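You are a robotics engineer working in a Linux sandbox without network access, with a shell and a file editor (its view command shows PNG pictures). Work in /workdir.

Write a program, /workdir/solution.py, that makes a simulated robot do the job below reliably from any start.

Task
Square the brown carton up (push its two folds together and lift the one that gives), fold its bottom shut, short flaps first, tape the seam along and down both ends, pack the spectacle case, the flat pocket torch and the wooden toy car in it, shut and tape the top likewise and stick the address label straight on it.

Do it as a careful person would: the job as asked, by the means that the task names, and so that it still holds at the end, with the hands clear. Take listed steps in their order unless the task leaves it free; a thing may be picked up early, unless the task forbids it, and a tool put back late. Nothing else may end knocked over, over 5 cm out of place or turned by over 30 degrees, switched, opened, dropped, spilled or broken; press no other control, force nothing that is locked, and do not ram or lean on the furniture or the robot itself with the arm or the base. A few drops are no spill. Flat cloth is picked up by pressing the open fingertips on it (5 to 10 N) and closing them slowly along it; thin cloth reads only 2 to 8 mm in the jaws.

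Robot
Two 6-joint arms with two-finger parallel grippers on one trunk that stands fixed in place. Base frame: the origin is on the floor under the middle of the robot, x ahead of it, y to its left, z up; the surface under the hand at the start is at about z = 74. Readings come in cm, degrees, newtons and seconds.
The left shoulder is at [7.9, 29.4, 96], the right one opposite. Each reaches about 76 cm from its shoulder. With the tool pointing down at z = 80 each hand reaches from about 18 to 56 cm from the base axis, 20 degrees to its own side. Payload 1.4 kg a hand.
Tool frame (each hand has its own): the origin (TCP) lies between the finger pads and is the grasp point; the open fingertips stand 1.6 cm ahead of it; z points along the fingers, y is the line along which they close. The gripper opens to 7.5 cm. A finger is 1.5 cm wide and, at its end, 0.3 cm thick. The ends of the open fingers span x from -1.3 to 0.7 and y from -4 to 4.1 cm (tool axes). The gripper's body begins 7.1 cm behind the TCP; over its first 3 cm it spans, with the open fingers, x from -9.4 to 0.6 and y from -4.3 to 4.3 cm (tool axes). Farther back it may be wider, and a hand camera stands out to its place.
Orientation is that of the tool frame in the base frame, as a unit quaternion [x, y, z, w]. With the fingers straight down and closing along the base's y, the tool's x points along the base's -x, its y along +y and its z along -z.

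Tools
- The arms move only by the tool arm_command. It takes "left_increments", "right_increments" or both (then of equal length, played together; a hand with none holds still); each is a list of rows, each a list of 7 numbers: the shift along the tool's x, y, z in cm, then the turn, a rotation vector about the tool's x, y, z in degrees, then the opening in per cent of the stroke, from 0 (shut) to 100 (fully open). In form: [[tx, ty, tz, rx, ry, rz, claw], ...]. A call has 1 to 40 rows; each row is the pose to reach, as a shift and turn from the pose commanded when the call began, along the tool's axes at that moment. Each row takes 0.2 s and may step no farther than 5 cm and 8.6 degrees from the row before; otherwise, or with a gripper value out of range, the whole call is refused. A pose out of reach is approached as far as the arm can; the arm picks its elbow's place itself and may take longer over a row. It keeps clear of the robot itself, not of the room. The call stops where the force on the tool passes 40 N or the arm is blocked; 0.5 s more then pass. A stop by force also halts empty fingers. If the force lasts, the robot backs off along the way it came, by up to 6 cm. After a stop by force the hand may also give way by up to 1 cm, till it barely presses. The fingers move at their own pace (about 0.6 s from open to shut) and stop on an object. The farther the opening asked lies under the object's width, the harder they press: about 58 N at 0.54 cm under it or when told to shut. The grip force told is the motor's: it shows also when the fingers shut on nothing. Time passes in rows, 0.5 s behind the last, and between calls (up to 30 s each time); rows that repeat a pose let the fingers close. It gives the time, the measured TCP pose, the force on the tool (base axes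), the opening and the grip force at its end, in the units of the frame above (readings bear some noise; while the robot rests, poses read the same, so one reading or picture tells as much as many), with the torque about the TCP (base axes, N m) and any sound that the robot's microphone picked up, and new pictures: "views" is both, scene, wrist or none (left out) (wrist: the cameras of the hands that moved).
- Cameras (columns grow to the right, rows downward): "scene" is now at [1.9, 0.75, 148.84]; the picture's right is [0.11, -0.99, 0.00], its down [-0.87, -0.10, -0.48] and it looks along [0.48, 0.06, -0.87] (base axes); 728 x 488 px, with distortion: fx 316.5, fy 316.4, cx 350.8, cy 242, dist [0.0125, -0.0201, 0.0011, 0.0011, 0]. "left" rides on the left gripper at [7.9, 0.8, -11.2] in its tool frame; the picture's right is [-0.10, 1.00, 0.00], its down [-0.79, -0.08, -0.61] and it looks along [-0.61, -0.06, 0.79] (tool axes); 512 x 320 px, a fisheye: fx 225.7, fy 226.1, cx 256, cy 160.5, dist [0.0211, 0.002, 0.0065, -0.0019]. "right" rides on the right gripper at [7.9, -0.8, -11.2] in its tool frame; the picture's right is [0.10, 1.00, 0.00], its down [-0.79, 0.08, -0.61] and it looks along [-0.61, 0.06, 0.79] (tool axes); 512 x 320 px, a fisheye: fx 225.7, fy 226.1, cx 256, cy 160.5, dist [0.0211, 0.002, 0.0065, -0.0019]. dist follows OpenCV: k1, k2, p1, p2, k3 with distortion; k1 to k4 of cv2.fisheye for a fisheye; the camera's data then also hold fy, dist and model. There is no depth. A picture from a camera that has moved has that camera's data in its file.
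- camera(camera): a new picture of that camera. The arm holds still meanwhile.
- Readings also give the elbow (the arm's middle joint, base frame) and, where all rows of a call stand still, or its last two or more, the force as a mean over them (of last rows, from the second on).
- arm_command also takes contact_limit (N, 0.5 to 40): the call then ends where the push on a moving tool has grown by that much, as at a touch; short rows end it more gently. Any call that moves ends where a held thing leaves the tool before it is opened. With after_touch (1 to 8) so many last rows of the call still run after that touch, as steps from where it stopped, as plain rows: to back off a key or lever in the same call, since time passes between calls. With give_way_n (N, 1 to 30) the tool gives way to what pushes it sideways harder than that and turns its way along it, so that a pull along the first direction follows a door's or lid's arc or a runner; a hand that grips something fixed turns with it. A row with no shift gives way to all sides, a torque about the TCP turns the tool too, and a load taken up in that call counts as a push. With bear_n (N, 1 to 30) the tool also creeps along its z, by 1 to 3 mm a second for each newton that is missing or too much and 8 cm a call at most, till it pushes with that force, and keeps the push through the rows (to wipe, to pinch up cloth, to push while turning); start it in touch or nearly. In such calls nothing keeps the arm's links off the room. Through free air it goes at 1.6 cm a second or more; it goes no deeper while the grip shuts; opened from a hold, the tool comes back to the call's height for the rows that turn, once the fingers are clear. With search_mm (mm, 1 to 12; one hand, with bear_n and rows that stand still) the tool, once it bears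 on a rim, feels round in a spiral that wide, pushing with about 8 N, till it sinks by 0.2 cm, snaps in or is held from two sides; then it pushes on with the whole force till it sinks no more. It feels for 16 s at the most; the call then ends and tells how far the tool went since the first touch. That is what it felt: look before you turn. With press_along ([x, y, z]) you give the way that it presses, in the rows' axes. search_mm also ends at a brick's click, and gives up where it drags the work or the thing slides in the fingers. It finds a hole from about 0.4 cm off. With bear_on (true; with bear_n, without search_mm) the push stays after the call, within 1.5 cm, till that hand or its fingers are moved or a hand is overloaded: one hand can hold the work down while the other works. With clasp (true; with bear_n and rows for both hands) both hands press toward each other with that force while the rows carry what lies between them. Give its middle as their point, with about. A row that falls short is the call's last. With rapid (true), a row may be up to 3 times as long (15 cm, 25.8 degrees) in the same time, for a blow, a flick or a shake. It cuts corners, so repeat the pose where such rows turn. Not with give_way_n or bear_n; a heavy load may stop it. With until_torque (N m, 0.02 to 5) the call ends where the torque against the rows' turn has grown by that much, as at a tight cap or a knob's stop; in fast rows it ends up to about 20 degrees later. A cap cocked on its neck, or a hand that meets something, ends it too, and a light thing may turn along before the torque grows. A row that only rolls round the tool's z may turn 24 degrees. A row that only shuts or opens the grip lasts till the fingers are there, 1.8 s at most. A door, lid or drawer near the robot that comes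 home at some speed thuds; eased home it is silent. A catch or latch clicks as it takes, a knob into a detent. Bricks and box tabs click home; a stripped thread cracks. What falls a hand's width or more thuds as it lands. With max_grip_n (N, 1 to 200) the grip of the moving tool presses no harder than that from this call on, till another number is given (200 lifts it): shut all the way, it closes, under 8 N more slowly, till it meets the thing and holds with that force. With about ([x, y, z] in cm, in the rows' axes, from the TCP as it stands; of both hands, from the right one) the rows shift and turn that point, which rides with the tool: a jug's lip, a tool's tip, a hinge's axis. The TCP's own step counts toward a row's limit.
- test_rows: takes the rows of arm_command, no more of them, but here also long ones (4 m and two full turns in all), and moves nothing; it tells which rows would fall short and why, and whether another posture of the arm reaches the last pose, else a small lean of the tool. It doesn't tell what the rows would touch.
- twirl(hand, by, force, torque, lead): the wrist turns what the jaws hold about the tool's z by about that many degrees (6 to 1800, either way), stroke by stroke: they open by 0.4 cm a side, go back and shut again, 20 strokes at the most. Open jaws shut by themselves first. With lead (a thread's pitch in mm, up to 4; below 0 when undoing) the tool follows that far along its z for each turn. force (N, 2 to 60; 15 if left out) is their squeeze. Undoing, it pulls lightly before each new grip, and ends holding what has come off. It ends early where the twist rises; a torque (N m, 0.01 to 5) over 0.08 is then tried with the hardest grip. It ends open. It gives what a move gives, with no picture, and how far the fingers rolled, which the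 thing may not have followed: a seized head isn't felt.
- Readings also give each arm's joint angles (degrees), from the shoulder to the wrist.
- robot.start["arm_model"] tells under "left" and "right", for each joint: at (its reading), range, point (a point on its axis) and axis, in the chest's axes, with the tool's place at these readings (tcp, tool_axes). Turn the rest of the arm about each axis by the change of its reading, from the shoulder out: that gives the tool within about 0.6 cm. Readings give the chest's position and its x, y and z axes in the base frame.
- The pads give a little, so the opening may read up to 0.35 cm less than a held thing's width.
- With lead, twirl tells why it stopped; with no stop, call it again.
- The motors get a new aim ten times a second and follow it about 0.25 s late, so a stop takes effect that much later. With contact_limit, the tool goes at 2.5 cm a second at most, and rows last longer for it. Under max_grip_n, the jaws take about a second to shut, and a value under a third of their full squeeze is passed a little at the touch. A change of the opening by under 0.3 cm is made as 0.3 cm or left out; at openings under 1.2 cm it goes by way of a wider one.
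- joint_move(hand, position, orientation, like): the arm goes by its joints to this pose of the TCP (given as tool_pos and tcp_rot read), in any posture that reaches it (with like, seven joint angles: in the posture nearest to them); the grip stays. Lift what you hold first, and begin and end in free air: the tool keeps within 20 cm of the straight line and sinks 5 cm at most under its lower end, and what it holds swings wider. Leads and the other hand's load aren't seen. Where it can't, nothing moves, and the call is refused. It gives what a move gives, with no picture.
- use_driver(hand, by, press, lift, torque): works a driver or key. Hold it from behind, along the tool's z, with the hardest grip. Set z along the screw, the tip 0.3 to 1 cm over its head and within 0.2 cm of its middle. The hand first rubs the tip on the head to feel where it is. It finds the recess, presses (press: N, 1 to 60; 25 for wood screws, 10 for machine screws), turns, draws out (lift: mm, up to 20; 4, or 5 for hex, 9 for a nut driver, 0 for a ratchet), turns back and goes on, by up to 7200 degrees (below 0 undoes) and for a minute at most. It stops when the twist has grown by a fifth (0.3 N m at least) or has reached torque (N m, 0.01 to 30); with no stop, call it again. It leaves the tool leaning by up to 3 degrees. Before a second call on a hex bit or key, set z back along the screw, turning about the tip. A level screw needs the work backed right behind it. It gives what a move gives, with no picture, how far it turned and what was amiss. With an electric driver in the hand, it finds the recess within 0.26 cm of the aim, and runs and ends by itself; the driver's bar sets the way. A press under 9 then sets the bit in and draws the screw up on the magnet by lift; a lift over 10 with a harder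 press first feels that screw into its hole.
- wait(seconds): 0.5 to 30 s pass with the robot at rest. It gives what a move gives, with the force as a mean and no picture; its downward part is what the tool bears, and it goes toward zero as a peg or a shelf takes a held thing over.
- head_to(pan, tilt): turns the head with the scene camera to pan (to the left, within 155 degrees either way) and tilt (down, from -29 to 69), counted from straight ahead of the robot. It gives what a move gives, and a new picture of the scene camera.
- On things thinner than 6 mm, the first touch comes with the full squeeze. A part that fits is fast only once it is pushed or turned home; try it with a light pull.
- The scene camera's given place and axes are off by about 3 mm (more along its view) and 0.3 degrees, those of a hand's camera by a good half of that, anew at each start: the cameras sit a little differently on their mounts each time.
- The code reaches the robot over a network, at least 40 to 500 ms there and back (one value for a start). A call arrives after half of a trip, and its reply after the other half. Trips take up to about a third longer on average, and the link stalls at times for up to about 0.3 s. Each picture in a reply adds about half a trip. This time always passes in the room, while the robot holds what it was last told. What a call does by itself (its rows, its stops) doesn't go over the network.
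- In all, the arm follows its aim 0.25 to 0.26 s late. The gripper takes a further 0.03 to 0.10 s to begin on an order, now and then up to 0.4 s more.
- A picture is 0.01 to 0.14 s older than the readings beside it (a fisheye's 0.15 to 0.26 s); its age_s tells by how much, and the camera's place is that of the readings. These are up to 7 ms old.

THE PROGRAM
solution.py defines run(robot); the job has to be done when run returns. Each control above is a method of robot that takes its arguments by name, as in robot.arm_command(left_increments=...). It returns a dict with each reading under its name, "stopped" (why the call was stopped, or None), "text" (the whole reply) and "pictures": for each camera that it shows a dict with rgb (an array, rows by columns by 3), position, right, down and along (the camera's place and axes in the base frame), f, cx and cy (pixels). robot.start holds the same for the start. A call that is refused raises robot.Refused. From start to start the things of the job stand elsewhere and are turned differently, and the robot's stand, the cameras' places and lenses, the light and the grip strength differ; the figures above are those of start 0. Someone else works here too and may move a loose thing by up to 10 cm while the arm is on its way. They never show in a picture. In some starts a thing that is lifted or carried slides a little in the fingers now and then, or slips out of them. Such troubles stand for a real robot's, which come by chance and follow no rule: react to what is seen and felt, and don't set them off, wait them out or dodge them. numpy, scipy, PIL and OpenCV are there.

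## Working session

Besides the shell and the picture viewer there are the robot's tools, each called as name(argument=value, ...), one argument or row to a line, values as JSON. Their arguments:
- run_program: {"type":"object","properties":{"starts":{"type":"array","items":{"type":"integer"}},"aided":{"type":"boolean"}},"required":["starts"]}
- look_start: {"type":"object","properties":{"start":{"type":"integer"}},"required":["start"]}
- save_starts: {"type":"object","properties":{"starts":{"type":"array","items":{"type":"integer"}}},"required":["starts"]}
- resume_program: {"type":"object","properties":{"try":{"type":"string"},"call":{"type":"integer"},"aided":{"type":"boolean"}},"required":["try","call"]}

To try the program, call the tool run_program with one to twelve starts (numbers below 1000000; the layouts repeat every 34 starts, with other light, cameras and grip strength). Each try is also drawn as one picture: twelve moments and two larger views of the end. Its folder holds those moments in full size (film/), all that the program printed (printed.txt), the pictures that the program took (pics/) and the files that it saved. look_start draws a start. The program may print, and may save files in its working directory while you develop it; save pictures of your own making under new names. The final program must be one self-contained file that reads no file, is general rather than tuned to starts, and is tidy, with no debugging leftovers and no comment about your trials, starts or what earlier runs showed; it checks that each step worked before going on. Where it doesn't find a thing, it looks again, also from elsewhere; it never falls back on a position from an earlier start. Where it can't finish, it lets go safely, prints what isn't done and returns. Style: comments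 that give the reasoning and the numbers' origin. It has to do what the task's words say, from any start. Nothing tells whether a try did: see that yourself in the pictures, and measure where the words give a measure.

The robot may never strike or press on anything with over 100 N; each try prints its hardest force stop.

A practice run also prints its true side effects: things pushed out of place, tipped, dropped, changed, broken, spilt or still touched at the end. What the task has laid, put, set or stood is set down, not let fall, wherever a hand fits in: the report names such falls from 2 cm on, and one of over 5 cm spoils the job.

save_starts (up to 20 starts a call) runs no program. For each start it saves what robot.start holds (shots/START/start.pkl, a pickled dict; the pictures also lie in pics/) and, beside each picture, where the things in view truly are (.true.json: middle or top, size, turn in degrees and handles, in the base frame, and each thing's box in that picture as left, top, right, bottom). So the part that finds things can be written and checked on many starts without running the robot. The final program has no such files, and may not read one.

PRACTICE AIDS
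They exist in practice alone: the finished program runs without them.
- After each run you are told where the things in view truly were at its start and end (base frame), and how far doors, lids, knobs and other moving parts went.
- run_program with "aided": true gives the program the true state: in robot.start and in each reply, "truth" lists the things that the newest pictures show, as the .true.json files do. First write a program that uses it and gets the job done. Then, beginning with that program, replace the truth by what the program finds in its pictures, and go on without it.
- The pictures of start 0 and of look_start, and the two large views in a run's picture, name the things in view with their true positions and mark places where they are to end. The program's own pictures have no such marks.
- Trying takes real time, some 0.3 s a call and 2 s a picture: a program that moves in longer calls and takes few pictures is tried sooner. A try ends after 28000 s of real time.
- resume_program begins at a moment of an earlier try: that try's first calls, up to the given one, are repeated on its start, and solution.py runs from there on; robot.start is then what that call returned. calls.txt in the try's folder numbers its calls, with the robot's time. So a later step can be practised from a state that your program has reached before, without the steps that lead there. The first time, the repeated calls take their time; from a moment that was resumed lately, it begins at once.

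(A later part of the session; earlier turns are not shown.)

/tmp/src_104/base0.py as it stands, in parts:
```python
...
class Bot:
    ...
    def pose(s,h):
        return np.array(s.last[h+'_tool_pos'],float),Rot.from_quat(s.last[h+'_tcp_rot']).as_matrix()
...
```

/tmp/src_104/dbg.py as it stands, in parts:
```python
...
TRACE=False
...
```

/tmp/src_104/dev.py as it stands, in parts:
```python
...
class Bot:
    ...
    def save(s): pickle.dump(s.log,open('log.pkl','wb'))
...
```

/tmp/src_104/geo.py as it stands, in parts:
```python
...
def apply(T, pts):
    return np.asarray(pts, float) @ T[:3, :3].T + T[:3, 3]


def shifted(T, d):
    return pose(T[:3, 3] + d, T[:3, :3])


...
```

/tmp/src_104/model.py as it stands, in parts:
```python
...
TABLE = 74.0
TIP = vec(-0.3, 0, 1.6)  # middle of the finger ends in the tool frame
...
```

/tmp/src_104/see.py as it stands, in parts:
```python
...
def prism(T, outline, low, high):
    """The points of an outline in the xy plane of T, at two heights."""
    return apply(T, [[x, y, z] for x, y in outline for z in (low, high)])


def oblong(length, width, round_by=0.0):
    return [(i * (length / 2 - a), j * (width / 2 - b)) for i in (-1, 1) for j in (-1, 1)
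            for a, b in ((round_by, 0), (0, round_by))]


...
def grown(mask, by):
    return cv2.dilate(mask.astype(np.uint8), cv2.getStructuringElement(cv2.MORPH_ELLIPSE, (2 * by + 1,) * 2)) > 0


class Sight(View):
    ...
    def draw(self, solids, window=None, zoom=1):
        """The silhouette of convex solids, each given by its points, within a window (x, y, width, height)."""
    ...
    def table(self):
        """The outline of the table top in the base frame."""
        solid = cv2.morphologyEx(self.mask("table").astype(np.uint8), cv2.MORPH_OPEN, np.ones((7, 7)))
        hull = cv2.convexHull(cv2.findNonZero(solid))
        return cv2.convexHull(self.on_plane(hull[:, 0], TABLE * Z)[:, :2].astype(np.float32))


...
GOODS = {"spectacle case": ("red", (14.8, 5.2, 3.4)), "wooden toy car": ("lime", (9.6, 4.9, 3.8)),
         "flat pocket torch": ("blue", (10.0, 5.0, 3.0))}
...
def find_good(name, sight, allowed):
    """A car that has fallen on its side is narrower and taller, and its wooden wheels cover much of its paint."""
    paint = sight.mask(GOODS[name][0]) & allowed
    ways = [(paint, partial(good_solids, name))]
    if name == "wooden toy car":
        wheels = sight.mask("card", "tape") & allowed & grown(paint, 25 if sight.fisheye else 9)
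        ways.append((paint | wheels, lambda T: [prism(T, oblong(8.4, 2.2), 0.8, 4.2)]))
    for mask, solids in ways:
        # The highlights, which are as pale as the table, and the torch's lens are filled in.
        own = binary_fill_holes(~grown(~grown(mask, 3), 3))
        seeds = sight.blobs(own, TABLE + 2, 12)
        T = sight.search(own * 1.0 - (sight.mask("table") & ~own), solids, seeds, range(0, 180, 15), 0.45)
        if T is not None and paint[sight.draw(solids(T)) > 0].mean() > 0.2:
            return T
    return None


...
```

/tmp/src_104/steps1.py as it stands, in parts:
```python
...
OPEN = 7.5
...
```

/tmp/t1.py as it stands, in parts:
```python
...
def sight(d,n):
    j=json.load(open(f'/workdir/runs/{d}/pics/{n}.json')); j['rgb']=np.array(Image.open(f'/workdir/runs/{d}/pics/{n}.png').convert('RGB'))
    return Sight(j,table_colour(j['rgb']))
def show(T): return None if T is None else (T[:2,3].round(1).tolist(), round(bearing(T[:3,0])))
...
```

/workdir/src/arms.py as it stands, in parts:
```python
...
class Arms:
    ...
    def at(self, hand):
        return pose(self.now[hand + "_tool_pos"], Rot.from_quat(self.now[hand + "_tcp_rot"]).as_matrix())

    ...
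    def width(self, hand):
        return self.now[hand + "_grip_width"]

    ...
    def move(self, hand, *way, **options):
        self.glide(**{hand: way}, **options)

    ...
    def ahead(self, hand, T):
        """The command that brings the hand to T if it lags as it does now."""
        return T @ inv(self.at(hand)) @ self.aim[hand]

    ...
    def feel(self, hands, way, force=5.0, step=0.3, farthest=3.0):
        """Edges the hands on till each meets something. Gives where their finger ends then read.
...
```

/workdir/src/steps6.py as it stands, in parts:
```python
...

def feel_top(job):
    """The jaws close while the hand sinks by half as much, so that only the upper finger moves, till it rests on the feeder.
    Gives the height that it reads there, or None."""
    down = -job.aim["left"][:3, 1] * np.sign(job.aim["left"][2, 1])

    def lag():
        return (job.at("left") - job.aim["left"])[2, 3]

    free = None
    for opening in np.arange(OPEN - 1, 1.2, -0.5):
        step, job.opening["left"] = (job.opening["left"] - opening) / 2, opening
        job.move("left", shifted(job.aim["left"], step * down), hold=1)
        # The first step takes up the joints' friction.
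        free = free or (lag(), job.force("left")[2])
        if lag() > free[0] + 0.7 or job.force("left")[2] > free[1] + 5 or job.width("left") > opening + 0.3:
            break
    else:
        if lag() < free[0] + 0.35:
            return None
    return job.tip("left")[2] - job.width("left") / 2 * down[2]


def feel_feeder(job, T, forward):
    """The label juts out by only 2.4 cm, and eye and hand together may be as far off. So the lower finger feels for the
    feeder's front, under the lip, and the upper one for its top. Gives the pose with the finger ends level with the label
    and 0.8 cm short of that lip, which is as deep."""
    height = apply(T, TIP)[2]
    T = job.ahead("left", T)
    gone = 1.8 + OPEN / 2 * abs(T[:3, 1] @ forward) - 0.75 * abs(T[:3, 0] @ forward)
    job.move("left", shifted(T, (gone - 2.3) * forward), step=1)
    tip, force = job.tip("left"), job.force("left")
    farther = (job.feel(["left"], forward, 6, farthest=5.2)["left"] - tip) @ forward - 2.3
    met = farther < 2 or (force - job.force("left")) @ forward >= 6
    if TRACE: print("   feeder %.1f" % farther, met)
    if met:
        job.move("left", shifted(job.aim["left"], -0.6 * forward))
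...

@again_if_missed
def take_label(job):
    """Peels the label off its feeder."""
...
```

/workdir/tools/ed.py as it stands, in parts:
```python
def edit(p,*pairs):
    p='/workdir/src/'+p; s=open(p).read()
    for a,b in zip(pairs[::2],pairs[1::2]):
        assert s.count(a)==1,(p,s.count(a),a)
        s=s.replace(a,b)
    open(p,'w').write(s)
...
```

run_program(
  starts=[286,150,287,288,289,290],
)

```text
start 286: the program ran to its end; ended at 84 s after 61 calls; force stops 0; side effects: lost label is still touched; picture: runs/108_start286/film.png
truly, at the start (base frame, cm): brown carton middle [50.5, -13.2, 74.2], turned -97.0 degrees; spectacle case middle [51.3, 35.7, 75.7], turned 123.0 degrees; brown carton inside top [46.1, -12.7, 82.3], turned -97.0 degrees; flat pocket torch middle [54.3, 10.9, 75.5], turned 149.0 degrees; wooden toy car middle [41.7, 20.2, 75.9], turned -150.0 degrees; address label middle [67.0, 25.5, 81.5], turned -74.0 degrees; brown carton left bottom flap middle [42.2, -9.2, 74.8], turned to 0.0 degrees (shut 90.0, open 0.0); brown carton front bottom flap middle [41.5, -12.1, 74.2], turned to 0.0 degrees (shut 90.0, open 0.0); brown carton back bottom flap middle [39.6, -28.0, 75.1], turned to 0.0 degrees (shut 90.0, open 0.0); brown carton left wall middle [50.9, -10.2, 74.8], turned to 2.0 degrees (shut 90.0, open 0.0); brown carton right bottom flap middle [39.6, -31.0, 74.5], turned to -0.0 degrees (shut 90.0, open 0.0); brown carton back wall middle [48.6, -29.1, 75.1], turned to 178.0 degrees (shut 90.0, open 0.0); brown carton left top flap middle [59.6, -11.3, 74.8], turned to 0.0 degrees (shut 90.0, open 0.0); brown carton front top flap middle [59.6, -14.3, 74.2], turned to 0.0 degrees (shut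 90.0, open 0.0)
truly, at the end (base frame, cm): brown carton middle [50.5, -13.2, 74.2], turned -97.0 degrees; spectacle case middle [51.3, 35.7, 75.7], turned 123.0 degrees; flat pocket torch middle [52.0, 5.1, 75.5], turned 157.0 degrees; address label middle [68.0, 25.3, 88.6], turned -72.0 degrees; label feeder middle [69.5, 26.2, 77.7], turned -74.0 degrees; brown carton left top flap middle [59.6, -11.3, 74.8], turned to 0.0 degrees (shut 90.0, open 0.0); brown carton left wall middle [50.9, -10.2, 74.8], turned to 2.0 degrees (shut 90.0, open 0.0); brown carton front top flap middle [59.6, -14.3, 74.2], turned to 0.0 degrees (shut 90.0, open 0.0)
truly, parts that move: brown carton left bottom flap turns from 90 (shut) to 0 (open) degrees: 0 at the start, 0 to 0 on the way, 0 at the end; brown carton front bottom flap turns from 90 (shut) to 0 (open) degrees: 0 at the start, 0 to 0 on the way, 0 at the end; brown carton back bottom flap turns from 90 (shut) to 0 (open) degrees: 0 at the start, 0 to 0 on the way, 0 at the end; brown carton left wall turns from 90 (shut) to 0 (open) degrees: 2 at the start, 2 to 2 on the way, 2 at the end; brown carton right bottom flap turns from 90 (shut) to 0 (open) degrees: -0 at the start, -0 to -0 on the way, -0 at the end; brown carton back wall turns from 90 (shut) to 0 (open) degrees: 178 at the start, 178 to 178 on the way, 178 at the end; brown carton left top flap turns from 90 (shut) to 0 (open) degrees: 0 at the start, 0 to 0 on the way, 0 at the end; brown carton front top flap turns from 90 (shut) to 0 (open) degrees: 0 at the start, 0 to 0 on the way, 0 at the end

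start 150: the program ran to its end; ended at 51 s after 44 calls; force stops 0; side effects: lost label is still touched; picture: runs/108_start150/film.png
truly, at the start (base frame, cm): brown carton middle [50.5, -13.2, 74.2], turned -97.0 degrees; spectacle case middle [51.3, 35.7, 75.7], turned 123.0 degrees; brown carton inside top [46.1, -12.7, 82.3], turned -97.0 degrees; flat pocket torch middle [54.3, 10.9, 75.5], turned 149.0 degrees; wooden toy car middle [41.7, 20.2, 75.9], turned -150.0 degrees; address label middle [67.1, 25.5, 81.5], turned -74.0 degrees; brown carton left bottom flap middle [42.2, -9.2, 74.8], turned to 0.0 degrees (shut 90.0, open 0.0); brown carton front bottom flap middle [41.5, -12.1, 74.2], turned to 0.0 degrees (shut 90.0, open 0.0); brown carton back bottom flap middle [39.6, -28.0, 75.1], turned to 0.0 degrees (shut 90.0, open 0.0); brown carton left wall middle [50.9, -10.2, 74.8], turned to 2.0 degrees (shut 90.0, open 0.0); brown carton back wall middle [48.6, -29.1, 75.1], turned to 178.0 degrees (shut 90.0, open 0.0); brown carton left top flap middle [59.6, -11.3, 74.8], turned to 0.0 degrees (shut 90.0, open 0.0); brown carton front top flap middle [59.6, -14.3, 74.2], turned to 0.0 degrees (shut 90.0, open 0.0)
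truly, at the end (base frame, cm): brown carton middle [50.5, -13.2, 74.2], turned -97.0 degrees; spectacle case middle [51.3, 35.7, 75.7], turned 123.0 degrees; flat pocket torch middle [54.3, 10.9, 75.5], turned 149.0 degrees; address label middle [67.6, 25.2, 87.0], turned -70.0 degrees; label feeder middle [69.5, 26.2, 77.7], turned -74.0 degrees; brown carton left top flap middle [59.6, -11.3, 74.8], turned to 0.0 degrees (shut 90.0, open 0.0); brown carton left wall middle [50.9, -10.2, 74.8], turned to 2.0 degrees (shut 90.0, open 0.0); brown carton front top flap middle [59.6, -14.3, 74.2], turned to 0.0 degrees (shut 90.0, open 0.0); brown carton left bottom flap middle [42.2, -9.2, 74.8], turned to 0.0 degrees (shut 90.0, open 0.0)
truly, parts that move: brown carton left bottom flap turns from 90 (shut) to 0 (open) degrees: 0 at the start, 0 to 0 on the way, 0 at the end; brown carton front bottom flap turns from 90 (shut) to 0 (open) degrees: 0 at the start, 0 to 0 on the way, 0 at the end; brown carton back bottom flap turns from 90 (shut) to 0 (open) degrees: 0 at the start, 0 to 0 on the way, 0 at the end; brown carton left wall turns from 90 (shut) to 0 (open) degrees: 2 at the start, 2 to 2 on the way, 2 at the end; brown carton back wall turns from 90 (shut) to 0 (open) degrees: 178 at the start, 178 to 178 on the way, 178 at the end; brown carton left top flap turns from 90 (shut) to 0 (open) degrees: 0 at the start, 0 to 0 on the way, 0 at the end; brown carton front top flap turns from 90 (shut) to 0 (open) degrees: 0 at the start, 0 to 0 on the way, 0 at the end

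start 287: the program ran to its end; ended at 58 s after 42 calls; force stops 0; side effects: lost label is still touched; picture: runs/108_start287/film.png
truly, at the start (base frame, cm): brown carton middle [40.9, -22.9, 74.2], turned -110.0 degrees; spectacle case middle [40.4, 19.1, 75.7], turned -177.0 degrees; brown carton inside top [36.7, -21.4, 82.3], turned -110.0 degrees; flat pocket torch middle [43.7, 1.4, 75.5], turned -75.0 degrees; wooden toy car middle [32.6, 1.7, 75.9], turned -12.0 degrees; address label middle [65.7, -5.1, 81.5], turned -72.0 degrees; brown carton front bottom flap middle [32.3, -19.8, 74.2], turned to 0.0 degrees (shut 90.0, open 0.0); brown carton left bottom flap middle [33.7, -17.1, 74.8], turned to 0.0 degrees (shut 90.0, open 0.0); brown carton left wall middle [41.9, -20.0, 74.8], turned to 2.0 degrees (shut 90.0, open 0.0); brown carton back bottom flap middle [26.9, -34.9, 75.1], turned to 0.0 degrees (shut 90.0, open 0.0); brown carton back wall middle [35.5, -37.9, 75.1], turned to 178.0 degrees (shut 90.0, open 0.0); brown carton left top flap middle [50.1, -23.0, 74.8], turned to 0.0 degrees (shut 90.0, open 0.0); brown carton front top flap middle [49.5, -25.9, 74.2], turned to 0.0 degrees (shut 90.0, open 0.0); brown carton back top flap middle [44.1, -41.0, 75.1], turned to 0.0 degrees (shut 90.0, open 0.0); label feeder middle [68.2, -4.3, 77.7], turned -72.0 degrees
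truly, at the end (base frame, cm): brown carton middle [40.9, -22.9, 74.2], turned -110.0 degrees; address label middle [65.8, -5.3, 85.5], turned -72.0 degrees; label feeder middle [68.3, -4.3, 77.7], turned -72.0 degrees; brown carton left top flap middle [50.1, -23.0, 74.8], turned to 0.0 degrees (shut 90.0, open 0.0); brown carton front top flap middle [49.5, -25.9, 74.2], turned to 0.0 degrees (shut 90.0, open 0.0); brown carton left wall middle [41.9, -20.0, 74.8], turned to 2.0 degrees (shut 90.0, open 0.0); carton leaflet middle [77.8, -38.3, 87.3], turned -92.0 degrees; brown carton right bottom flap middle [26.3, -37.8, 74.5], turned to -0.0 degrees (shut 90.0, open 0.0); brown carton back bottom flap middle [26.9, -34.9, 75.1], turned to 0.0 degrees (shut 90.0, open 0.0); brown carton back top flap middle [44.1, -41.0, 75.1], turned to 0.0 degrees (shut 90.0, open 0.0); brown carton back wall middle [35.5, -37.9, 75.1], turned to 178.0 degrees (shut 90.0, open 0.0)
truly, parts that move: brown carton front bottom flap turns from 90 (shut) to 0 (open) degrees: 0 at the start, 0 to 0 on the way, 0 at the end; brown carton left bottom flap turns from 90 (shut) to 0 (open) degrees: 0 at the start, 0 to 0 on the way, 0 at the end; brown carton left wall turns from 90 (shut) to 0 (open) degrees: 2 at the start, 2 to 2 on the way, 2 at the end; brown carton back bottom flap turns from 90 (shut) to 0 (open) degrees: 0 at the start, 0 to 0 on the way, 0 at the end; brown carton back wall turns from 90 (shut) to 0 (open) degrees: 178 at the start, 178 to 178 on the way, 178 at the end; brown carton left top flap turns from 90 (shut) to 0 (open) degrees: 0 at the start, 0 to 0 on the way, 0 at the end; brown carton front top flap turns from 90 (shut) to 0 (open) degrees: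 0 at the start, 0 to 0 on the way, 0 at the end; brown carton back top flap turns from 90 (shut) to 0 (open) degrees: 0 at the start, 0 to 0 on the way, 0 at the end

start 288: the program ran to its end; ended at 64 s after 45 calls; force stops 0; side effects: lost label is still touched; picture: runs/108_start288/film.png
truly, at the start (base frame, cm): spectacle case middle [53.8, 17.9, 75.7], turned -160.0 degrees; brown carton inside top [50.8, -22.1, 82.3], turned -103.0 degrees; flat pocket torch middle [59.7, 0.1, 75.5], turned -79.0 degrees; wooden toy car middle [46.6, -2.5, 75.9], turned -172.0 degrees; address label middle [75.8, -6.2, 81.5], turned -89.0 degrees; brown carton front bottom flap middle [46.2, -21.1, 74.2], turned to 0.0 degrees (shut 90.0, open 0.0); brown carton left bottom flap middle [47.2, -18.2, 74.8], turned to 0.0 degrees (shut 90.0, open 0.0); brown carton back bottom flap middle [42.7, -36.7, 75.1], turned to 0.0 degrees (shut 90.0, open 0.0); brown carton right bottom flap middle [42.5, -39.7, 74.5], turned to -0.0 degrees (shut 90.0, open 0.0); brown carton left wall middle [55.8, -20.1, 74.8], turned to 2.0 degrees (shut 90.0, open 0.0); brown carton back wall middle [51.6, -38.7, 75.1], turned to 178.0 degrees (shut 90.0, open 0.0); brown carton left top flap middle [64.3, -22.0, 74.8], turned to 0.0 degrees (shut 90.0, open 0.0); brown carton front top flap middle [64.0, -25.1, 74.2], turned to 0.0 degrees (shut 90.0, open 0.0); brown carton back top flap middle [60.6, -40.7, 75.1], turned to 0.0 degrees (shut 90.0, open 0.0)
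truly, at the end (base frame, cm): spectacle case middle [53.8, 17.9, 75.7], turned -160.0 degrees; flat pocket torch middle [59.7, 0.1, 75.5], turned -79.0 degrees; address label middle [75.9, -6.5, 86.1], turned -89.0 degrees; label feeder middle [78.5, -6.2, 77.7], turned -89.0 degrees; brown carton left top flap middle [64.3, -22.0, 74.8], turned to 0.0 degrees (shut 90.0, open 0.0); brown carton front top flap middle [64.0, -25.1, 74.2], turned to 0.0 degrees (shut 90.0, open 0.0); brown carton front bottom flap middle [46.2, -21.1, 74.2], turned to 0.0 degrees (shut 90.0, open 0.0); carton leaflet middle [89.9, -38.1, 87.3], turned -90.0 degrees; brown carton back top flap middle [60.6, -40.7, 75.1], turned to 0.0 degrees (shut 90.0, open 0.0); brown carton back wall middle [51.6, -38.7, 75.1], turned to 178.0 degrees (shut 90.0, open 0.0); brown carton back bottom flap middle [42.7, -36.7, 75.1], turned to 0.0 degrees (shut 90.0, open 0.0)
truly, parts that move: brown carton front bottom flap turns from 90 (shut) to 0 (open) degrees: 0 at the start, 0 to 0 on the way, 0 at the end; brown carton left bottom flap turns from 90 (shut) to 0 (open) degrees: 0 at the start, 0 to 0 on the way, 0 at the end; brown carton back bottom flap turns from 90 (shut) to 0 (open) degrees: 0 at the start, 0 to 0 on the way, 0 at the end; brown carton right bottom flap turns from 90 (shut) to 0 (open) degrees: -0 at the start, -0 to -0 on the way, -0 at the end; brown carton left wall turns from 90 (shut) to 0 (open) degrees: 2 at the start, 2 to 2 on the way, 2 at the end; brown carton back wall turns from 90 (shut) to 0 (open) degrees: 178 at the start, 178 to 178 on the way, 178 at the end; brown carton left top flap turns from 90 (shut) to 0 (open) degrees: 0 at the start, 0 to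 0 on the way, 0 at the end; brown carton front top flap turns from 90 (shut) to 0 (open) degrees: 0 at the start, 0 to 0 on the way, 0 at the end

start 289: the program ran to its end; ended at 47 s after 41 calls; force stops 0; side effects: lost label is still touched; picture: runs/108_start289/film.png
truly, at the start (base frame, cm): brown carton middle [38.9, -14.5, 74.2], turned -73.0 degrees; spectacle case middle [38.2, 25.8, 75.7], turned -132.0 degrees; brown carton inside top [34.6, -15.8, 82.3], turned -73.0 degrees; flat pocket torch middle [45.1, 8.0, 75.5], turned 57.0 degrees; wooden toy car middle [31.4, 5.1, 75.9], turned -76.0 degrees; address label middle [54.1, 25.2, 81.5], turned -127.0 degrees; brown carton left bottom flap middle [29.6, -14.2, 74.8], turned to 0.0 degrees (shut 90.0, open 0.0); brown carton front bottom flap middle [30.1, -17.2, 74.2], turned to 0.0 degrees (shut 90.0, open 0.0); brown carton left wall middle [38.0, -11.6, 74.8], turned to 2.0 degrees (shut 90.0, open 0.0); brown carton left top flap middle [46.4, -9.1, 74.8], turned to 0.0 degrees (shut 90.0, open 0.0); brown carton back bottom flap middle [34.7, -32.5, 75.1], turned to 0.0 degrees (shut 90.0, open 0.0); brown carton front top flap middle [47.6, -11.9, 74.2], turned to 0.0 degrees (shut 90.0, open 0.0); brown carton back wall middle [43.5, -29.8, 75.1], turned to 178.0 degrees (shut 90.0, open 0.0); brown carton back top flap middle [52.2, -27.2, 75.1], turned to 0.0 degrees (shut 90.0, open 0.0); label feeder middle [56.1, 23.6, 77.7], turned -127.0 degrees
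truly, at the end (base frame, cm): spectacle case middle [38.2, 25.8, 75.7], turned -132.0 degrees; flat pocket torch middle [45.1, 8.0, 75.5], turned 57.0 degrees; address label middle [54.1, 25.4, 85.7], turned -127.0 degrees; label feeder middle [56.2, 23.6, 77.7], turned -127.0 degrees; brown carton right bottom flap middle [36.0, -35.2, 74.5], turned to -0.0 degrees (shut 90.0, open 0.0); brown carton back bottom flap middle [34.7, -32.5, 75.1], turned to 0.0 degrees (shut 90.0, open 0.0); blue tape gun middle [42.6, -52.7, 76.9], turned 10.0 degrees
truly, parts that move: brown carton left bottom flap turns from 90 (shut) to 0 (open) degrees: 0 at the start, 0 to 0 on the way, 0 at the end; brown carton front bottom flap turns from 90 (shut) to 0 (open) degrees: 0 at the start, 0 to 0 on the way, 0 at the end; brown carton left wall turns from 90 (shut) to 0 (open) degrees: 2 at the start, 2 to 2 on the way, 2 at the end; brown carton left top flap turns from 90 (shut) to 0 (open) degrees: 0 at the start, 0 to 0 on the way, 0 at the end; brown carton back bottom flap turns from 90 (shut) to 0 (open) degrees: 0 at the start, 0 to 0 on the way, 0 at the end; brown carton front top flap turns from 90 (shut) to 0 (open) degrees: 0 at the start, 0 to 0 on the way, 0 at the end; brown carton back wall turns from 90 (shut) to 0 (open) degrees: 178 at the start, 178 to 178 on the way, 178 at the end; brown carton back top flap turns from 90 (shut) to 0 (open) degrees: 0 at the start, 0 to 0 on the way, 0 at the end

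start 290: the program ran to its end; ended at 50 s after 35 calls; force stops 0; side effects: lost label is still touched; picture: runs/108_start290/film.png
truly, at the start (base frame, cm): spectacle case middle [55.4, 18.2, 75.7], turned 170.0 degrees; brown carton inside top [47.5, -17.6, 82.3], turned -79.0 degrees; flat pocket torch middle [50.6, 5.7, 75.5], turned 97.0 degrees; wooden toy car middle [38.0, 15.9, 75.9], turned 63.0 degrees; address label middle [73.9, 8.9, 81.5], turned -121.0 degrees; brown carton left bottom flap middle [42.7, -15.5, 74.8], turned to 0.0 degrees (shut 90.0, open 0.0); brown carton front bottom flap middle [42.9, -18.5, 74.2], turned to 0.0 degrees (shut 90.0, open 0.0); brown carton back bottom flap middle [45.8, -34.2, 75.1], turned to 0.0 degrees (shut 90.0, open 0.0); brown carton left wall middle [51.3, -13.8, 74.8], turned to 2.0 degrees (shut 90.0, open 0.0); brown carton back wall middle [54.8, -32.5, 75.1], turned to 178.0 degrees (shut 90.0, open 0.0); brown carton left top flap middle [59.9, -12.2, 74.8], turned to 0.0 degrees (shut 90.0, open 0.0); brown carton front top flap middle [60.8, -15.1, 74.2], turned to 0.0 degrees (shut 90.0, open 0.0); brown carton back top flap middle [63.8, -30.8, 75.1], turned to 0.0 degrees (shut 90.0, open 0.0)
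truly, at the end (base frame, cm): brown carton middle [51.8, -16.8, 74.2], turned -79.0 degrees; spectacle case middle [55.4, 18.2, 75.7], turned 170.0 degrees; flat pocket torch middle [50.6, 5.7, 75.5], turned 97.0 degrees; wooden toy car middle [38.0, 15.9, 75.9], turned 63.0 degrees; address label middle [74.1, 9.1, 85.2], turned -120.0 degrees; label feeder middle [76.3, 7.5, 77.7], turned -121.0 degrees; brown carton left top flap middle [59.9, -12.2, 74.8], turned to 0.0 degrees (shut 90.0, open 0.0); brown carton front top flap middle [60.8, -15.1, 74.2], turned to 0.0 degrees (shut 90.0, open 0.0); brown carton left wall middle [51.3, -13.8, 74.8], turned to 2.0 degrees (shut 90.0, open 0.0); carton leaflet middle [88.5, -25.0, 87.3], turned -95.0 degrees; brown carton left bottom flap middle [42.7, -15.5, 74.8], turned to 0.0 degrees (shut 90.0, open 0.0); brown carton front bottom flap middle [42.9, -18.5, 74.2], turned to 0.0 degrees (shut 90.0, open 0.0)
truly, parts that move: brown carton left bottom flap turns from 90 (shut) to 0 (open) degrees: 0 at the start, 0 to 0 on the way, 0 at the end; brown carton front bottom flap turns from 90 (shut) to 0 (open) degrees: 0 at the start, 0 to 0 on the way, 0 at the end; brown carton back bottom flap turns from 90 (shut) to 0 (open) degrees: 0 at the start, 0 to 0 on the way, 0 at the end; brown carton left wall turns from 90 (shut) to 0 (open) degrees: 2 at the start, 2 to 2 on the way, 2 at the end; brown carton back wall turns from 90 (shut) to 0 (open) degrees: 178 at the start, 178 to 178 on the way, 178 at the end; brown carton left top flap turns from 90 (shut) to 0 (open) degrees: 0 at the start, 0 to 0 on the way, 0 at the end; brown carton front top flap turns from 90 (shut) to 0 (open) degrees: 0 at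 the start, 0 to 0 on the way, 0 at the end; brown carton back top flap turns from 90 (shut) to 0 (open) degrees: 0 at the start, 0 to 0 on the way, 0 at the end
```

```bash
cd /workdir; for s in 286 150 287 288 289 290; do echo "== $s"; grep -v "^  *$" runs/108_start$s/printed.txt | cut -c1-110 | awk '/plan .* reach the label/{print} /feeder/{f=1} f' | sed 's/ None$//' ; done
```

```text
== 286
  plan 1.0 reach the label (1, 0, 10, 20) -
   feeder 1.3 True
   41 tip [-1.2  0.   0.5] lag -0.17 F [ 1.2 -0.5 -0.7] w 7.46
   42 tip [-1.3 -0.1  0.2] lag -0.55 F [-1.5 -0.3  1.4] w 6.46
   43 tip [-1.3 -0.1 -0. ] lag -0.26 F [-1.8 -0.1  1.1] w 5.96
   44 tip [-1.4 -0.1 -0.2] lag -0.18 F [-1.8  0.4  2.1] w 5.46
   45 tip [-1.4 -0.1 -0.4] lag -0.13 F [ 0.5 -0.8  1.5] w 4.96
   46 tip [-1.6 -0.2 -0.8] lag -0.24 F [-1.1  1.6  0.6] w 4.46
   47 tip [-1.6 -0.2 -0.9] lag -0.17 F [-0.   0.6  0.6] w 3.96
   48 tip [-1.6 -0.1 -1.2] lag -0.19 F [-1.1  0.   0.7] w 3.46
   49 tip [-1.6 -0.1 -1.4] lag -0.13 F [-0.8  1.5  1.7] w 2.96
   50 tip [-1.7 -0.1 -1.7] lag -0.22 F [-0.8  1.3  1.9] w 2.46
   51 tip [-1.7 -0.1 -1.9] lag -0.15 F [-0.7  1.2  2. ] w 1.96
   52 tip [-1.8 -0.2 -2.2] lag -0.19 F [-0.2  0.4  1.7] w 1.46
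   top None 1.46
   53 tip [-1.8  0.1  0.1] lag 2.39 F [ 1.9 -0.5 -1.6] w 1.46
   54 tip [-3.  -0.1  0.3] lag -0.42 F [ 1.7 -1.  -1.3] w 1.46
   56 tip [-3.  -0.1  0.4] lag -0.33 F [ 0.9 -0.1  0.6] w 0.02
   58 tip [-1.9 -0.2  7. ] lag 6.23 F [-1.4 -0.1 -1.1] w 0.02
== take_label #59 t80 cpu2
== 150
  plan 1.5 reach the label (1, 0, 30, 20) l flat pocket torch@0=2.6
   feeder 1.7 True
   24 tip [0.7 0.1 0.3] lag -0.38 F [ 0.8 -1.4 -1.1] w 7.50
   25 tip [ 0.6 -0.   0.1] lag -0.57 F [-0.1  0.6  0.5] w 6.50
   26 tip [ 0.5 -0.   0. ] lag -0.20 F [ 1.6 -0.8  0.2] w 6.01
   27 tip [ 0.5 -0.1 -0.1] lag -0.08 F [ 0.1 -0.3  1.3] w 5.50
   28 tip [ 0.3 -0.  -0.3] lag -0.13 F [ 0.1 -0.4  0.5] w 5.01
   29 tip [ 0.2 -0.1 -0.6] lag -0.19 F [-0.5  0.2  1.3] w 4.50
   30 tip [ 0.1 -0.1 -0.7] lag -0.09 F [ 0.4 -0.   0.4] w 4.00
   31 tip [-0.1 -0.1 -1. ] lag -0.11 F [ 0.4 -0.1  0.1] w 3.50
   32 tip [-0.3 -0.1 -1.2] lag -0.17 F [-0.7  0.7  1.3] w 3.00
   33 tip [-0.3 -0.1 -1.3] lag -0.04 F [0.5 1.1 1.1] w 2.50
   34 tip [-0.5 -0.  -1.6] lag -0.07 F [0.4 0.3 0.7] w 2.00
   35 tip [-0.6 -0.  -1.8] lag -0.04 F [-0.4 -0.2  1.2] w 1.50
   top None 1.5
   36 tip [-0.8 -0.   0.1] lag 2.01 F [ 0.  -0.9 -0.9] w 1.50
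   37 tip [-2.2 -0.1  0.4] lag -0.24 F [ 0.9  0.  -0.7] w 1.50
   39 tip [-2.3 -0.2  0.4] lag -0.29 F [ 0.9  0.  -0.4] w 0.03
   41 tip [-1.2 -0.2  6.9] lag 6.22 F [ 0.3 -0.5 -1.8] w 0.03
== take_label #42 t48 cpu2
== 287
  plan 0.9 reach the label (1, -15, 20, 20) l reach@2=2.6
   feeder 0.8 True
   23 tip [-0.8 -0.1 -0.2] lag -0.64 F [ 0.4 -4.5 -1.1] w 7.50
   24 tip [-1.  -0.  -0.5] lag -1.00 F [-1.  -0.9 -0.8] w 6.50
   25 tip [-1.1 -0.1 -0.5] lag -0.46 F [-2.7  3.   0.6] w 6.00
   26 tip [-1.1 -0.2 -0.6] lag -0.35 F [-1.1 -0.5  0.1] w 5.51
   27 tip [-1.2 -0.2 -0.7] lag -0.27 F [-3.5  3.7 -0.3] w 5.02
   28 tip [-1.3 -0.2 -0.8] lag -0.15 F [-2.  -1.1 -0.1] w 4.52
   29 tip [-1.4 -0.2 -1.1] lag -0.13 F [-2.  -0.2  0.9] w 4.03
   30 tip [-1.4 -0.2 -1.4] lag -0.25 F [-2.2  3.4  0.9] w 3.53
   31 tip [-1.5 -0.2 -1.6] lag -0.18 F [-2.7  1.5  1.9] w 3.02
   32 tip [-1.6 -0.2 -1.7] lag -0.07 F [-1.1 -0.7  1.5] w 2.55
   33 tip [-1.7 -0.3 -1.5] lag 0.32 F [-2.5 -0.9  2.2] w 2.05
   top -1.1504581830979816 2.05
   34 tip [-1.7 -0.2 -1. ] lag 1.07 F [ 0.4  0.1 -1.4] w 2.03
   35 tip [-3.4 -0.  -0.9] lag -0.28 F [ 2.  -2.5 -1.4] w 2.03
   37 tip [-3.3 -0.  -0. ] lag 0.62 F [ 0.4 -1.2  0.5] w 0.04
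   39 tip [-2.5  0.   5.7] lag 6.35 F [ 1.4 -3.9 -1.5] w 0.04
== take_label #40 t54 cpu2
== 288
  plan 0.4 reach the label (-1, 0, 20, 20) l reach@2=0.5
   feeder -1.1 True
   27 tip [-2.5  0.8  0.6] lag 0.38 F [-3.2  1.5  0.2] w 7.50
   28 tip [-2.7  0.9 -0. ] lag -0.24 F [ 1.7 -1.1 -0.1] w 6.50
   29 tip [-2.7  0.9 -0. ] lag 0.23 F [ 0.7 -1.  -0.2] w 6.00
   30 tip [-2.8  0.8 -0.1] lag 0.41 F [-0.1  0.3  1.2] w 5.50
   31 tip [-3.   0.8 -0.5] lag 0.18 F [-0.2  1.1  0. ] w 5.00
   32 tip [-3.   0.8 -0.6] lag 0.37 F [-3.   1.7  1.4] w 4.50
   33 tip [-3.1  0.9 -1. ] lag 0.13 F [-0.2  0.7  0.6] w 4.00
   34 tip [-3.2  0.9 -1.1] lag 0.33 F [ 2.  -0.8  0.3] w 3.50
   35 tip [-3.2  0.8 -1. ] lag 0.66 F [ 0.2 -0.8  0.5] w 3.02
   36 tip [-3.2  0.7 -0.8] lag 1.07 F [ 1.9 -2.3  0.3] w 2.52
   top -0.18100248344596537 2.52
   37 tip [-3.4  0.9  0.5] lag 2.61 F [-2.8  0.8 -0.7] w 2.52
   38 tip [-4.8  0.2  0.3] lag -0.03 F [ 2.9 -1.8 -1.5] w 2.52
   40 tip [-4.5  0.3  1.1] lag 0.74 F [ 3.2 -2.7  0.2] w 0.02
   42 tip [-3.9  0.3  6.9] lag 6.55 F [ 1.1 -0.  -0.9] w 0.02
== take_label #43 t60 cpu2
== 289
  plan 1.0 reach the label (-1, 0, 20, 20) l spectacle case@0=1.1
   feeder 0.9 True
   22 tip [-0.9 -0.1  0.4] lag -0.38 F [ 1.3  2.2 -1.7] w 7.49
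   23 tip [-1.  -0.1  0.2] lag -0.62 F [-0.3 -0.9  0.1] w 6.50
   24 tip [-1.1 -0.1 -0.1] lag -0.45 F [-0.8 -1.1  1. ] w 6.01
   25 tip [-1.1 -0.1 -0.3] lag -0.41 F [-1.9 -0.7  0.6] w 5.51
   26 tip [-1.2 -0.1 -0.7] lag -0.55 F [-1.7 -0.2  0.7] w 5.02
   27 tip [-1.3 -0.1 -0.8] lag -0.43 F [-1.5  0.3  0.7] w 4.50
   28 tip [-1.4 -0.1 -0.9] lag -0.32 F [-1.2 -0.7  0.7] w 4.03
   29 tip [-1.4 -0.1 -1.2] lag -0.32 F [-2.4 -0.2  0.8] w 3.51
   30 tip [-1.5 -0.1 -1.3] lag -0.18 F [-3.3 -0.3  3.5] w 3.04
   31 tip [-1.6 -0.1 -1.1] lag 0.20 F [-3.1  0.1  4.1] w 2.60
   32 tip [-1.7 -0.3 -0.9] lag 0.57 F [-6.   0.   4.3] w 2.03
   top -0.5832942533206875 2.03
   33 tip [-1.7 -0.1  0.1] lag 1.90 F [-0.6  0.9 -1.4] w 2.00
   34 tip [-3.2  0.   0.1] lag -0.12 F [ 0.7 -0.2 -1.3] w 2.00
   36 tip [-3.2 -0.1  0.6] lag 0.38 F [ 0.7 -0.8  1.3] w 0.03
   38 tip [-2.5 -0.1  6.5] lag 6.30 F [ 0.7  0.4 -1.8] w 0.03
== take_label #39 t43 cpu1
== 290
  plan 0.9 reach the label (1, 0, 30, 20) l spectacle case@0=1.5
   feeder -0.1 True
   21 tip [-0.7  0.2 -0.4] lag -1.08 F [ 2.7  1.6 -1.7] w 7.50
   22 tip [-0.9  0.2 -0.9] lag -1.53 F [-3.3  0.4 -1. ] w 6.51
   23 tip [-1.1  0.1 -1.1] lag -1.28 F [ 2.4  0.  -1.1] w 6.03
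   24 tip [-1.2  0.1 -1.3] lag -1.30 F [-0.6  0.7 -0.7] w 5.52
   25 tip [-1.3  0.3 -1.3] lag -1.07 F [-2.1 -0.4  3.1] w 5.11
   26 tip [-1.4  0.5 -1.2] lag -0.76 F [-6.8 -1.1  5.1] w 4.62
   top 0.21044447591727078 4.62
   27 tip [-1.4  0.3 -0.2] lag 0.41 F [-0.2  0.9 -1.4] w 4.53
   28 tip [-4.3 -0.   0.3] lag -0.61 F [ 2.9  0.9 -2.5] w 4.51
   30 tip [-3.8 -0.   1.6] lag 0.63 F [-0.3 -0.4  2.2] w 0.02
   32 tip [-3.1 -0.1  7.1] lag 6.16 F [-0.2 -0.2 -2.6] w 0.02
== take_label #33 t46 cpu2
```

```bash
cd /workdir && python3 - <<'E'
from PIL import Image, ImageDraw
import glob
W=Image.new('RGB',(1800,1140))
for c,s in enumerate((286,150,287,288,289,290)):
    fs=sorted(glob.glob(f'runs/108_start{s}/pics/*_left.png'))[-3:]
    for r,f in enumerate(fs):
        im=Image.open(f).convert('RGB').crop((156,20,356,273)).resize((300,380),Image.LANCZOS); ImageDraw.Draw(im).text((3,3),f'{s} '+f[-12:-4],fill='yellow'); W.paste(im,(c*300,r*380))
W.save('/tmp/m1.png')
E
```

```text
(no output)
```

View /tmp/m1.png

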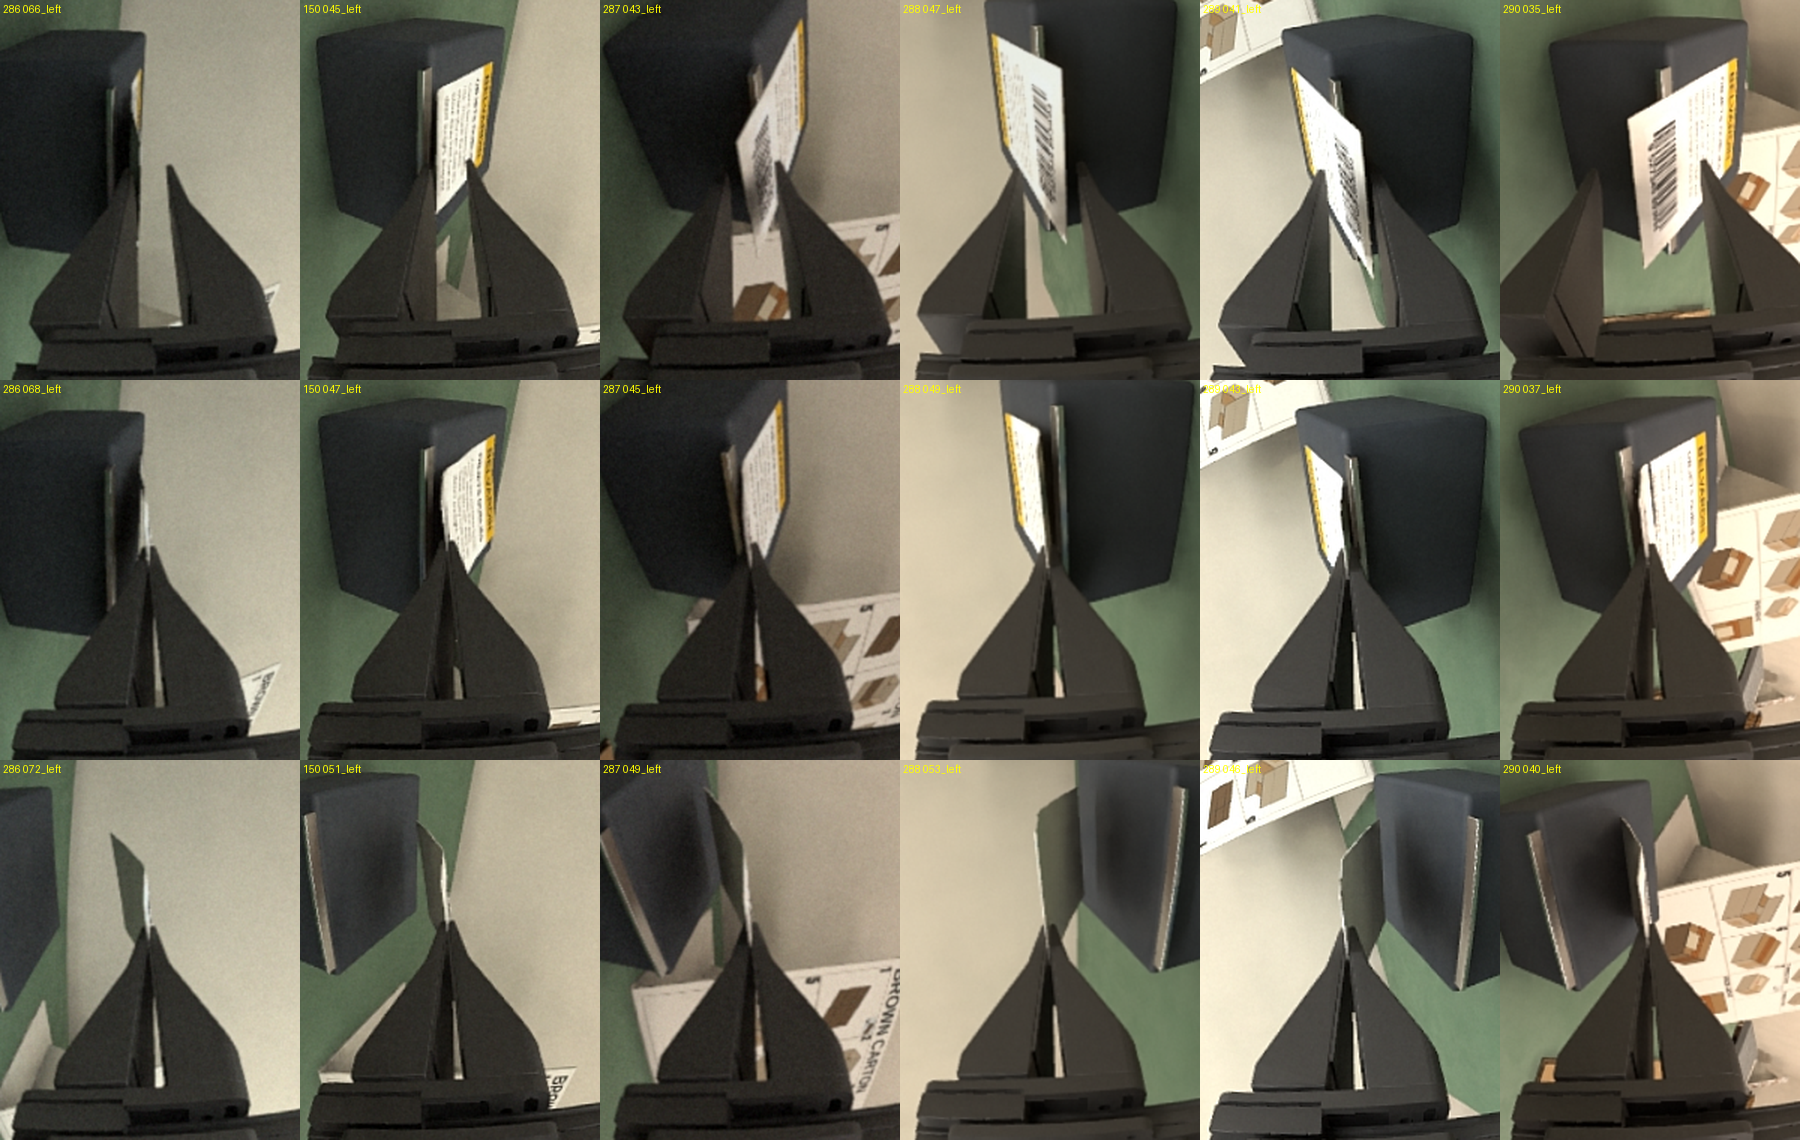

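View /tmp/m.png

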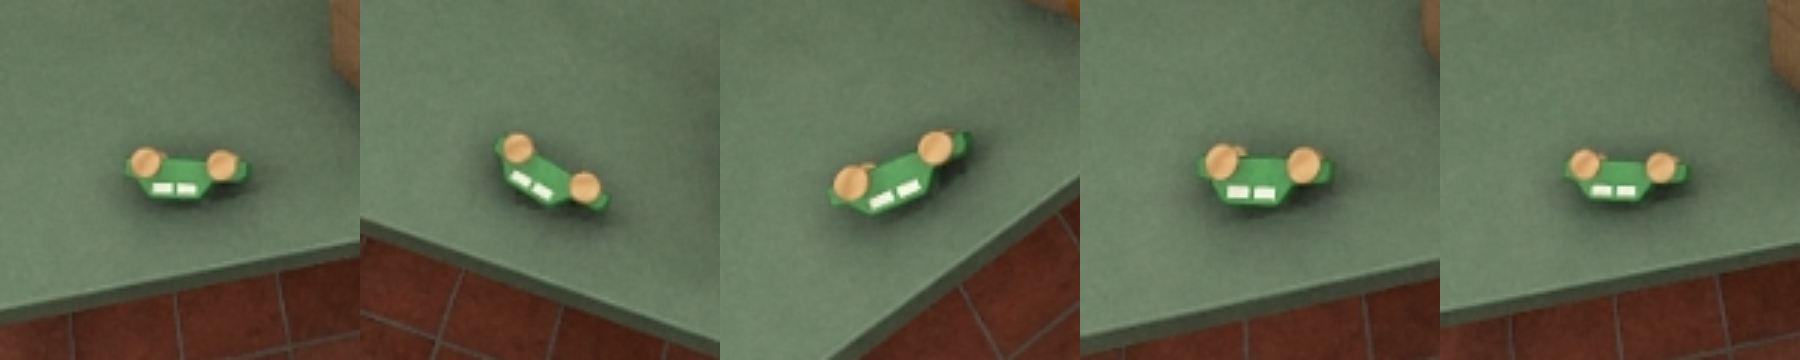

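```bash
cd /workdir && python3 - <<'E'
exec(open('/workdir/tools/ed.py').read())
s=open('src/steps6.py').read()
a=s.index('def feel_top'); b=s.index('@again_if_missed\ndef take_label')
s=s[:a]+'''def feel_top(job):
    """The jaws close while the hand sinks by half as much, so that only the upper finger moves, till it rests on the feeder
    or the jaws are nearly shut. Gives the height that it reads then."""
    down, free = -job.aim["left"][:3, 1] * np.sign(job.aim["left"][2, 1]), None
    for opening in np.arange(OPEN - 1, 1.2, -0.5):
        step, job.opening["left"] = (job.opening["left"] - opening) / 2, opening
        job.move("left", shifted(job.aim["left"], step * down), hold=1)
        lag, force = (job.at("left") - job.aim["left"])[2, 3], job.force("left")[2]
        # The first step takes up the joints' friction. A level hand is soft, so its lag tells more than its force.
        free = free or (lag, force)
        if lag > free[0] + 0.7 or force > free[1] + 5 or job.width("left") > opening + 0.3:
            break
    return job.tip("left")[2] - job.width("left") / 2 * down[2]


def feel_feeder(job, T, forward):
    """The label juts out by only 2.4 cm, and eye and hand together may be as far off. So the lower finger feels for the
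    feeder's front, under the lip, and the upper one for its top. Gives the pose with the finger ends 0.6 cm above the label
    and 0.8 cm short of that lip, which is as deep."""
    height, T = apply(T, TIP)[2], job.ahead("left", T)
    gone = 1.8 + OPEN / 2 * abs(T[:3, 1] @ forward) - 0.75 * abs(T[:3, 0] @ forward)
    job.move("left", shifted(T, (gone - 2.3) * forward), step=1)
    tip, force = job.tip("left"), job.force("left")
    farther = (job.feel(["left"], forward, 6, farthest=5.2)["left"] - tip) @ forward - 2.3
    met = farther < 2 or (force - job.force("left")) @ forward >= 6
    if TRACE: print("   feeder %.1f" % farther, met)
    if met:
        job.move("left", shifted(job.aim["left"], -0.6 * forward))
        T = shifted(T, farther * forward + (feel_top(job) + 0.6 - height) * Z)
        # Straight up first, or the upper finger would drag the label along.
        job.move("left", shifted(job.aim["left"], Z))
    return shifted(T, 0.2 * forward)


'''+s[b:]
open('src/steps6.py','w').write(s)
edit('see.py','''    """A car that has fallen on its side is narrower and taller, and its wooden wheels cover much of its paint."""
    paint = sight.mask(GOODS[name][0]) & allowed
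    ways = [(paint, partial(good_solids, name))]
    if name == "wooden toy car":
        wheels = sight.mask("card", "tape") & allowed & grown(paint, 25 if sight.fisheye else 9)
        ways.append((paint | wheels, lambda T: [prism(T, oblong(8.4, 2.2), 0.8, 4.2)]))
    for mask, solids in ways:
        # The highlights, which are as pale as the table, and the torch's lens are filled in.
        own = binary_fill_holes(~grown(~grown(mask, 3), 3))
''','''    """A car that has fallen on its side is narrower and taller, and its wheels and windows cover much of its paint."""
    paint = sight.mask(GOODS[name][0]) & allowed
    ways = [(paint, 3, 0.2, partial(good_solids, name))]
    if name == "wooden toy car":
        near = 25 if sight.fisheye else 9
        trim = (sight.mask("card", "tape") | sight.mask("grey") & (sight.light > 0.15)) & allowed & grown(paint, near)
        ways.append((paint | trim, near // 2 + 2, 0.12, lambda T: [prism(T, oblong(8.4, 2.2), 0.8, 4.2)]))
    for mask, gaps, painted, solids in ways:
        # The highlights, which are as pale as the table, and the torch's lens are filled in.
        own = binary_fill_holes(~grown(~grown(mask, gaps), gaps))
''','''paint[sight.draw(solids(T)) > 0].mean() > 0.2:''','''paint[sight.draw(solids(T)) > 0].mean() > painted:''')
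E
./build e59; cat > /tmp/t283.py <<'E'
exec(open('/tmp/t1.py').read().split("if __name__")[0])
import glob,os
for f in sorted(glob.glob('/workdir/runs/104_start283/pics/5[1-4]*_scene.png'))[:8]:
    n=os.path.basename(f)[:-4]; s=sight('104_start283',n); al=grown(s.draw([prism(pose(TABLE*Z),s.table()[:,0],0,0)]),3)
    print(n,show(find_good('wooden toy car',s,al)))
# no car on the table: must give None
bad=0;tot=0
for d in ['104_start%d'%k for k in (285,286,287,288,289,290,291,292)]:
    fs=sorted(glob.glob(f'/workdir/runs/{d}/pics/*_scene.png'),key=lambda f:int(os.path.basename(f).split('_')[0]))
    for f in fs[-14::4]:
        n=os.path.basename(f)[:-4]; s=sight(d,n); al=grown(s.draw([prism(pose(TABLE*Z),s.table()[:,0],0,0)]),3)
        r=find_good('wooden toy car',s,al); tot+=1
        if r is not None: bad+=1; print(d,n,show(r))
print(bad,tot)
E
./py /tmp/t283.py
```

```text
515_scene None
516_scene None
517_scene None
518_scene None
519_scene None
520_scene None
521_scene None
522_scene None
0 32
```

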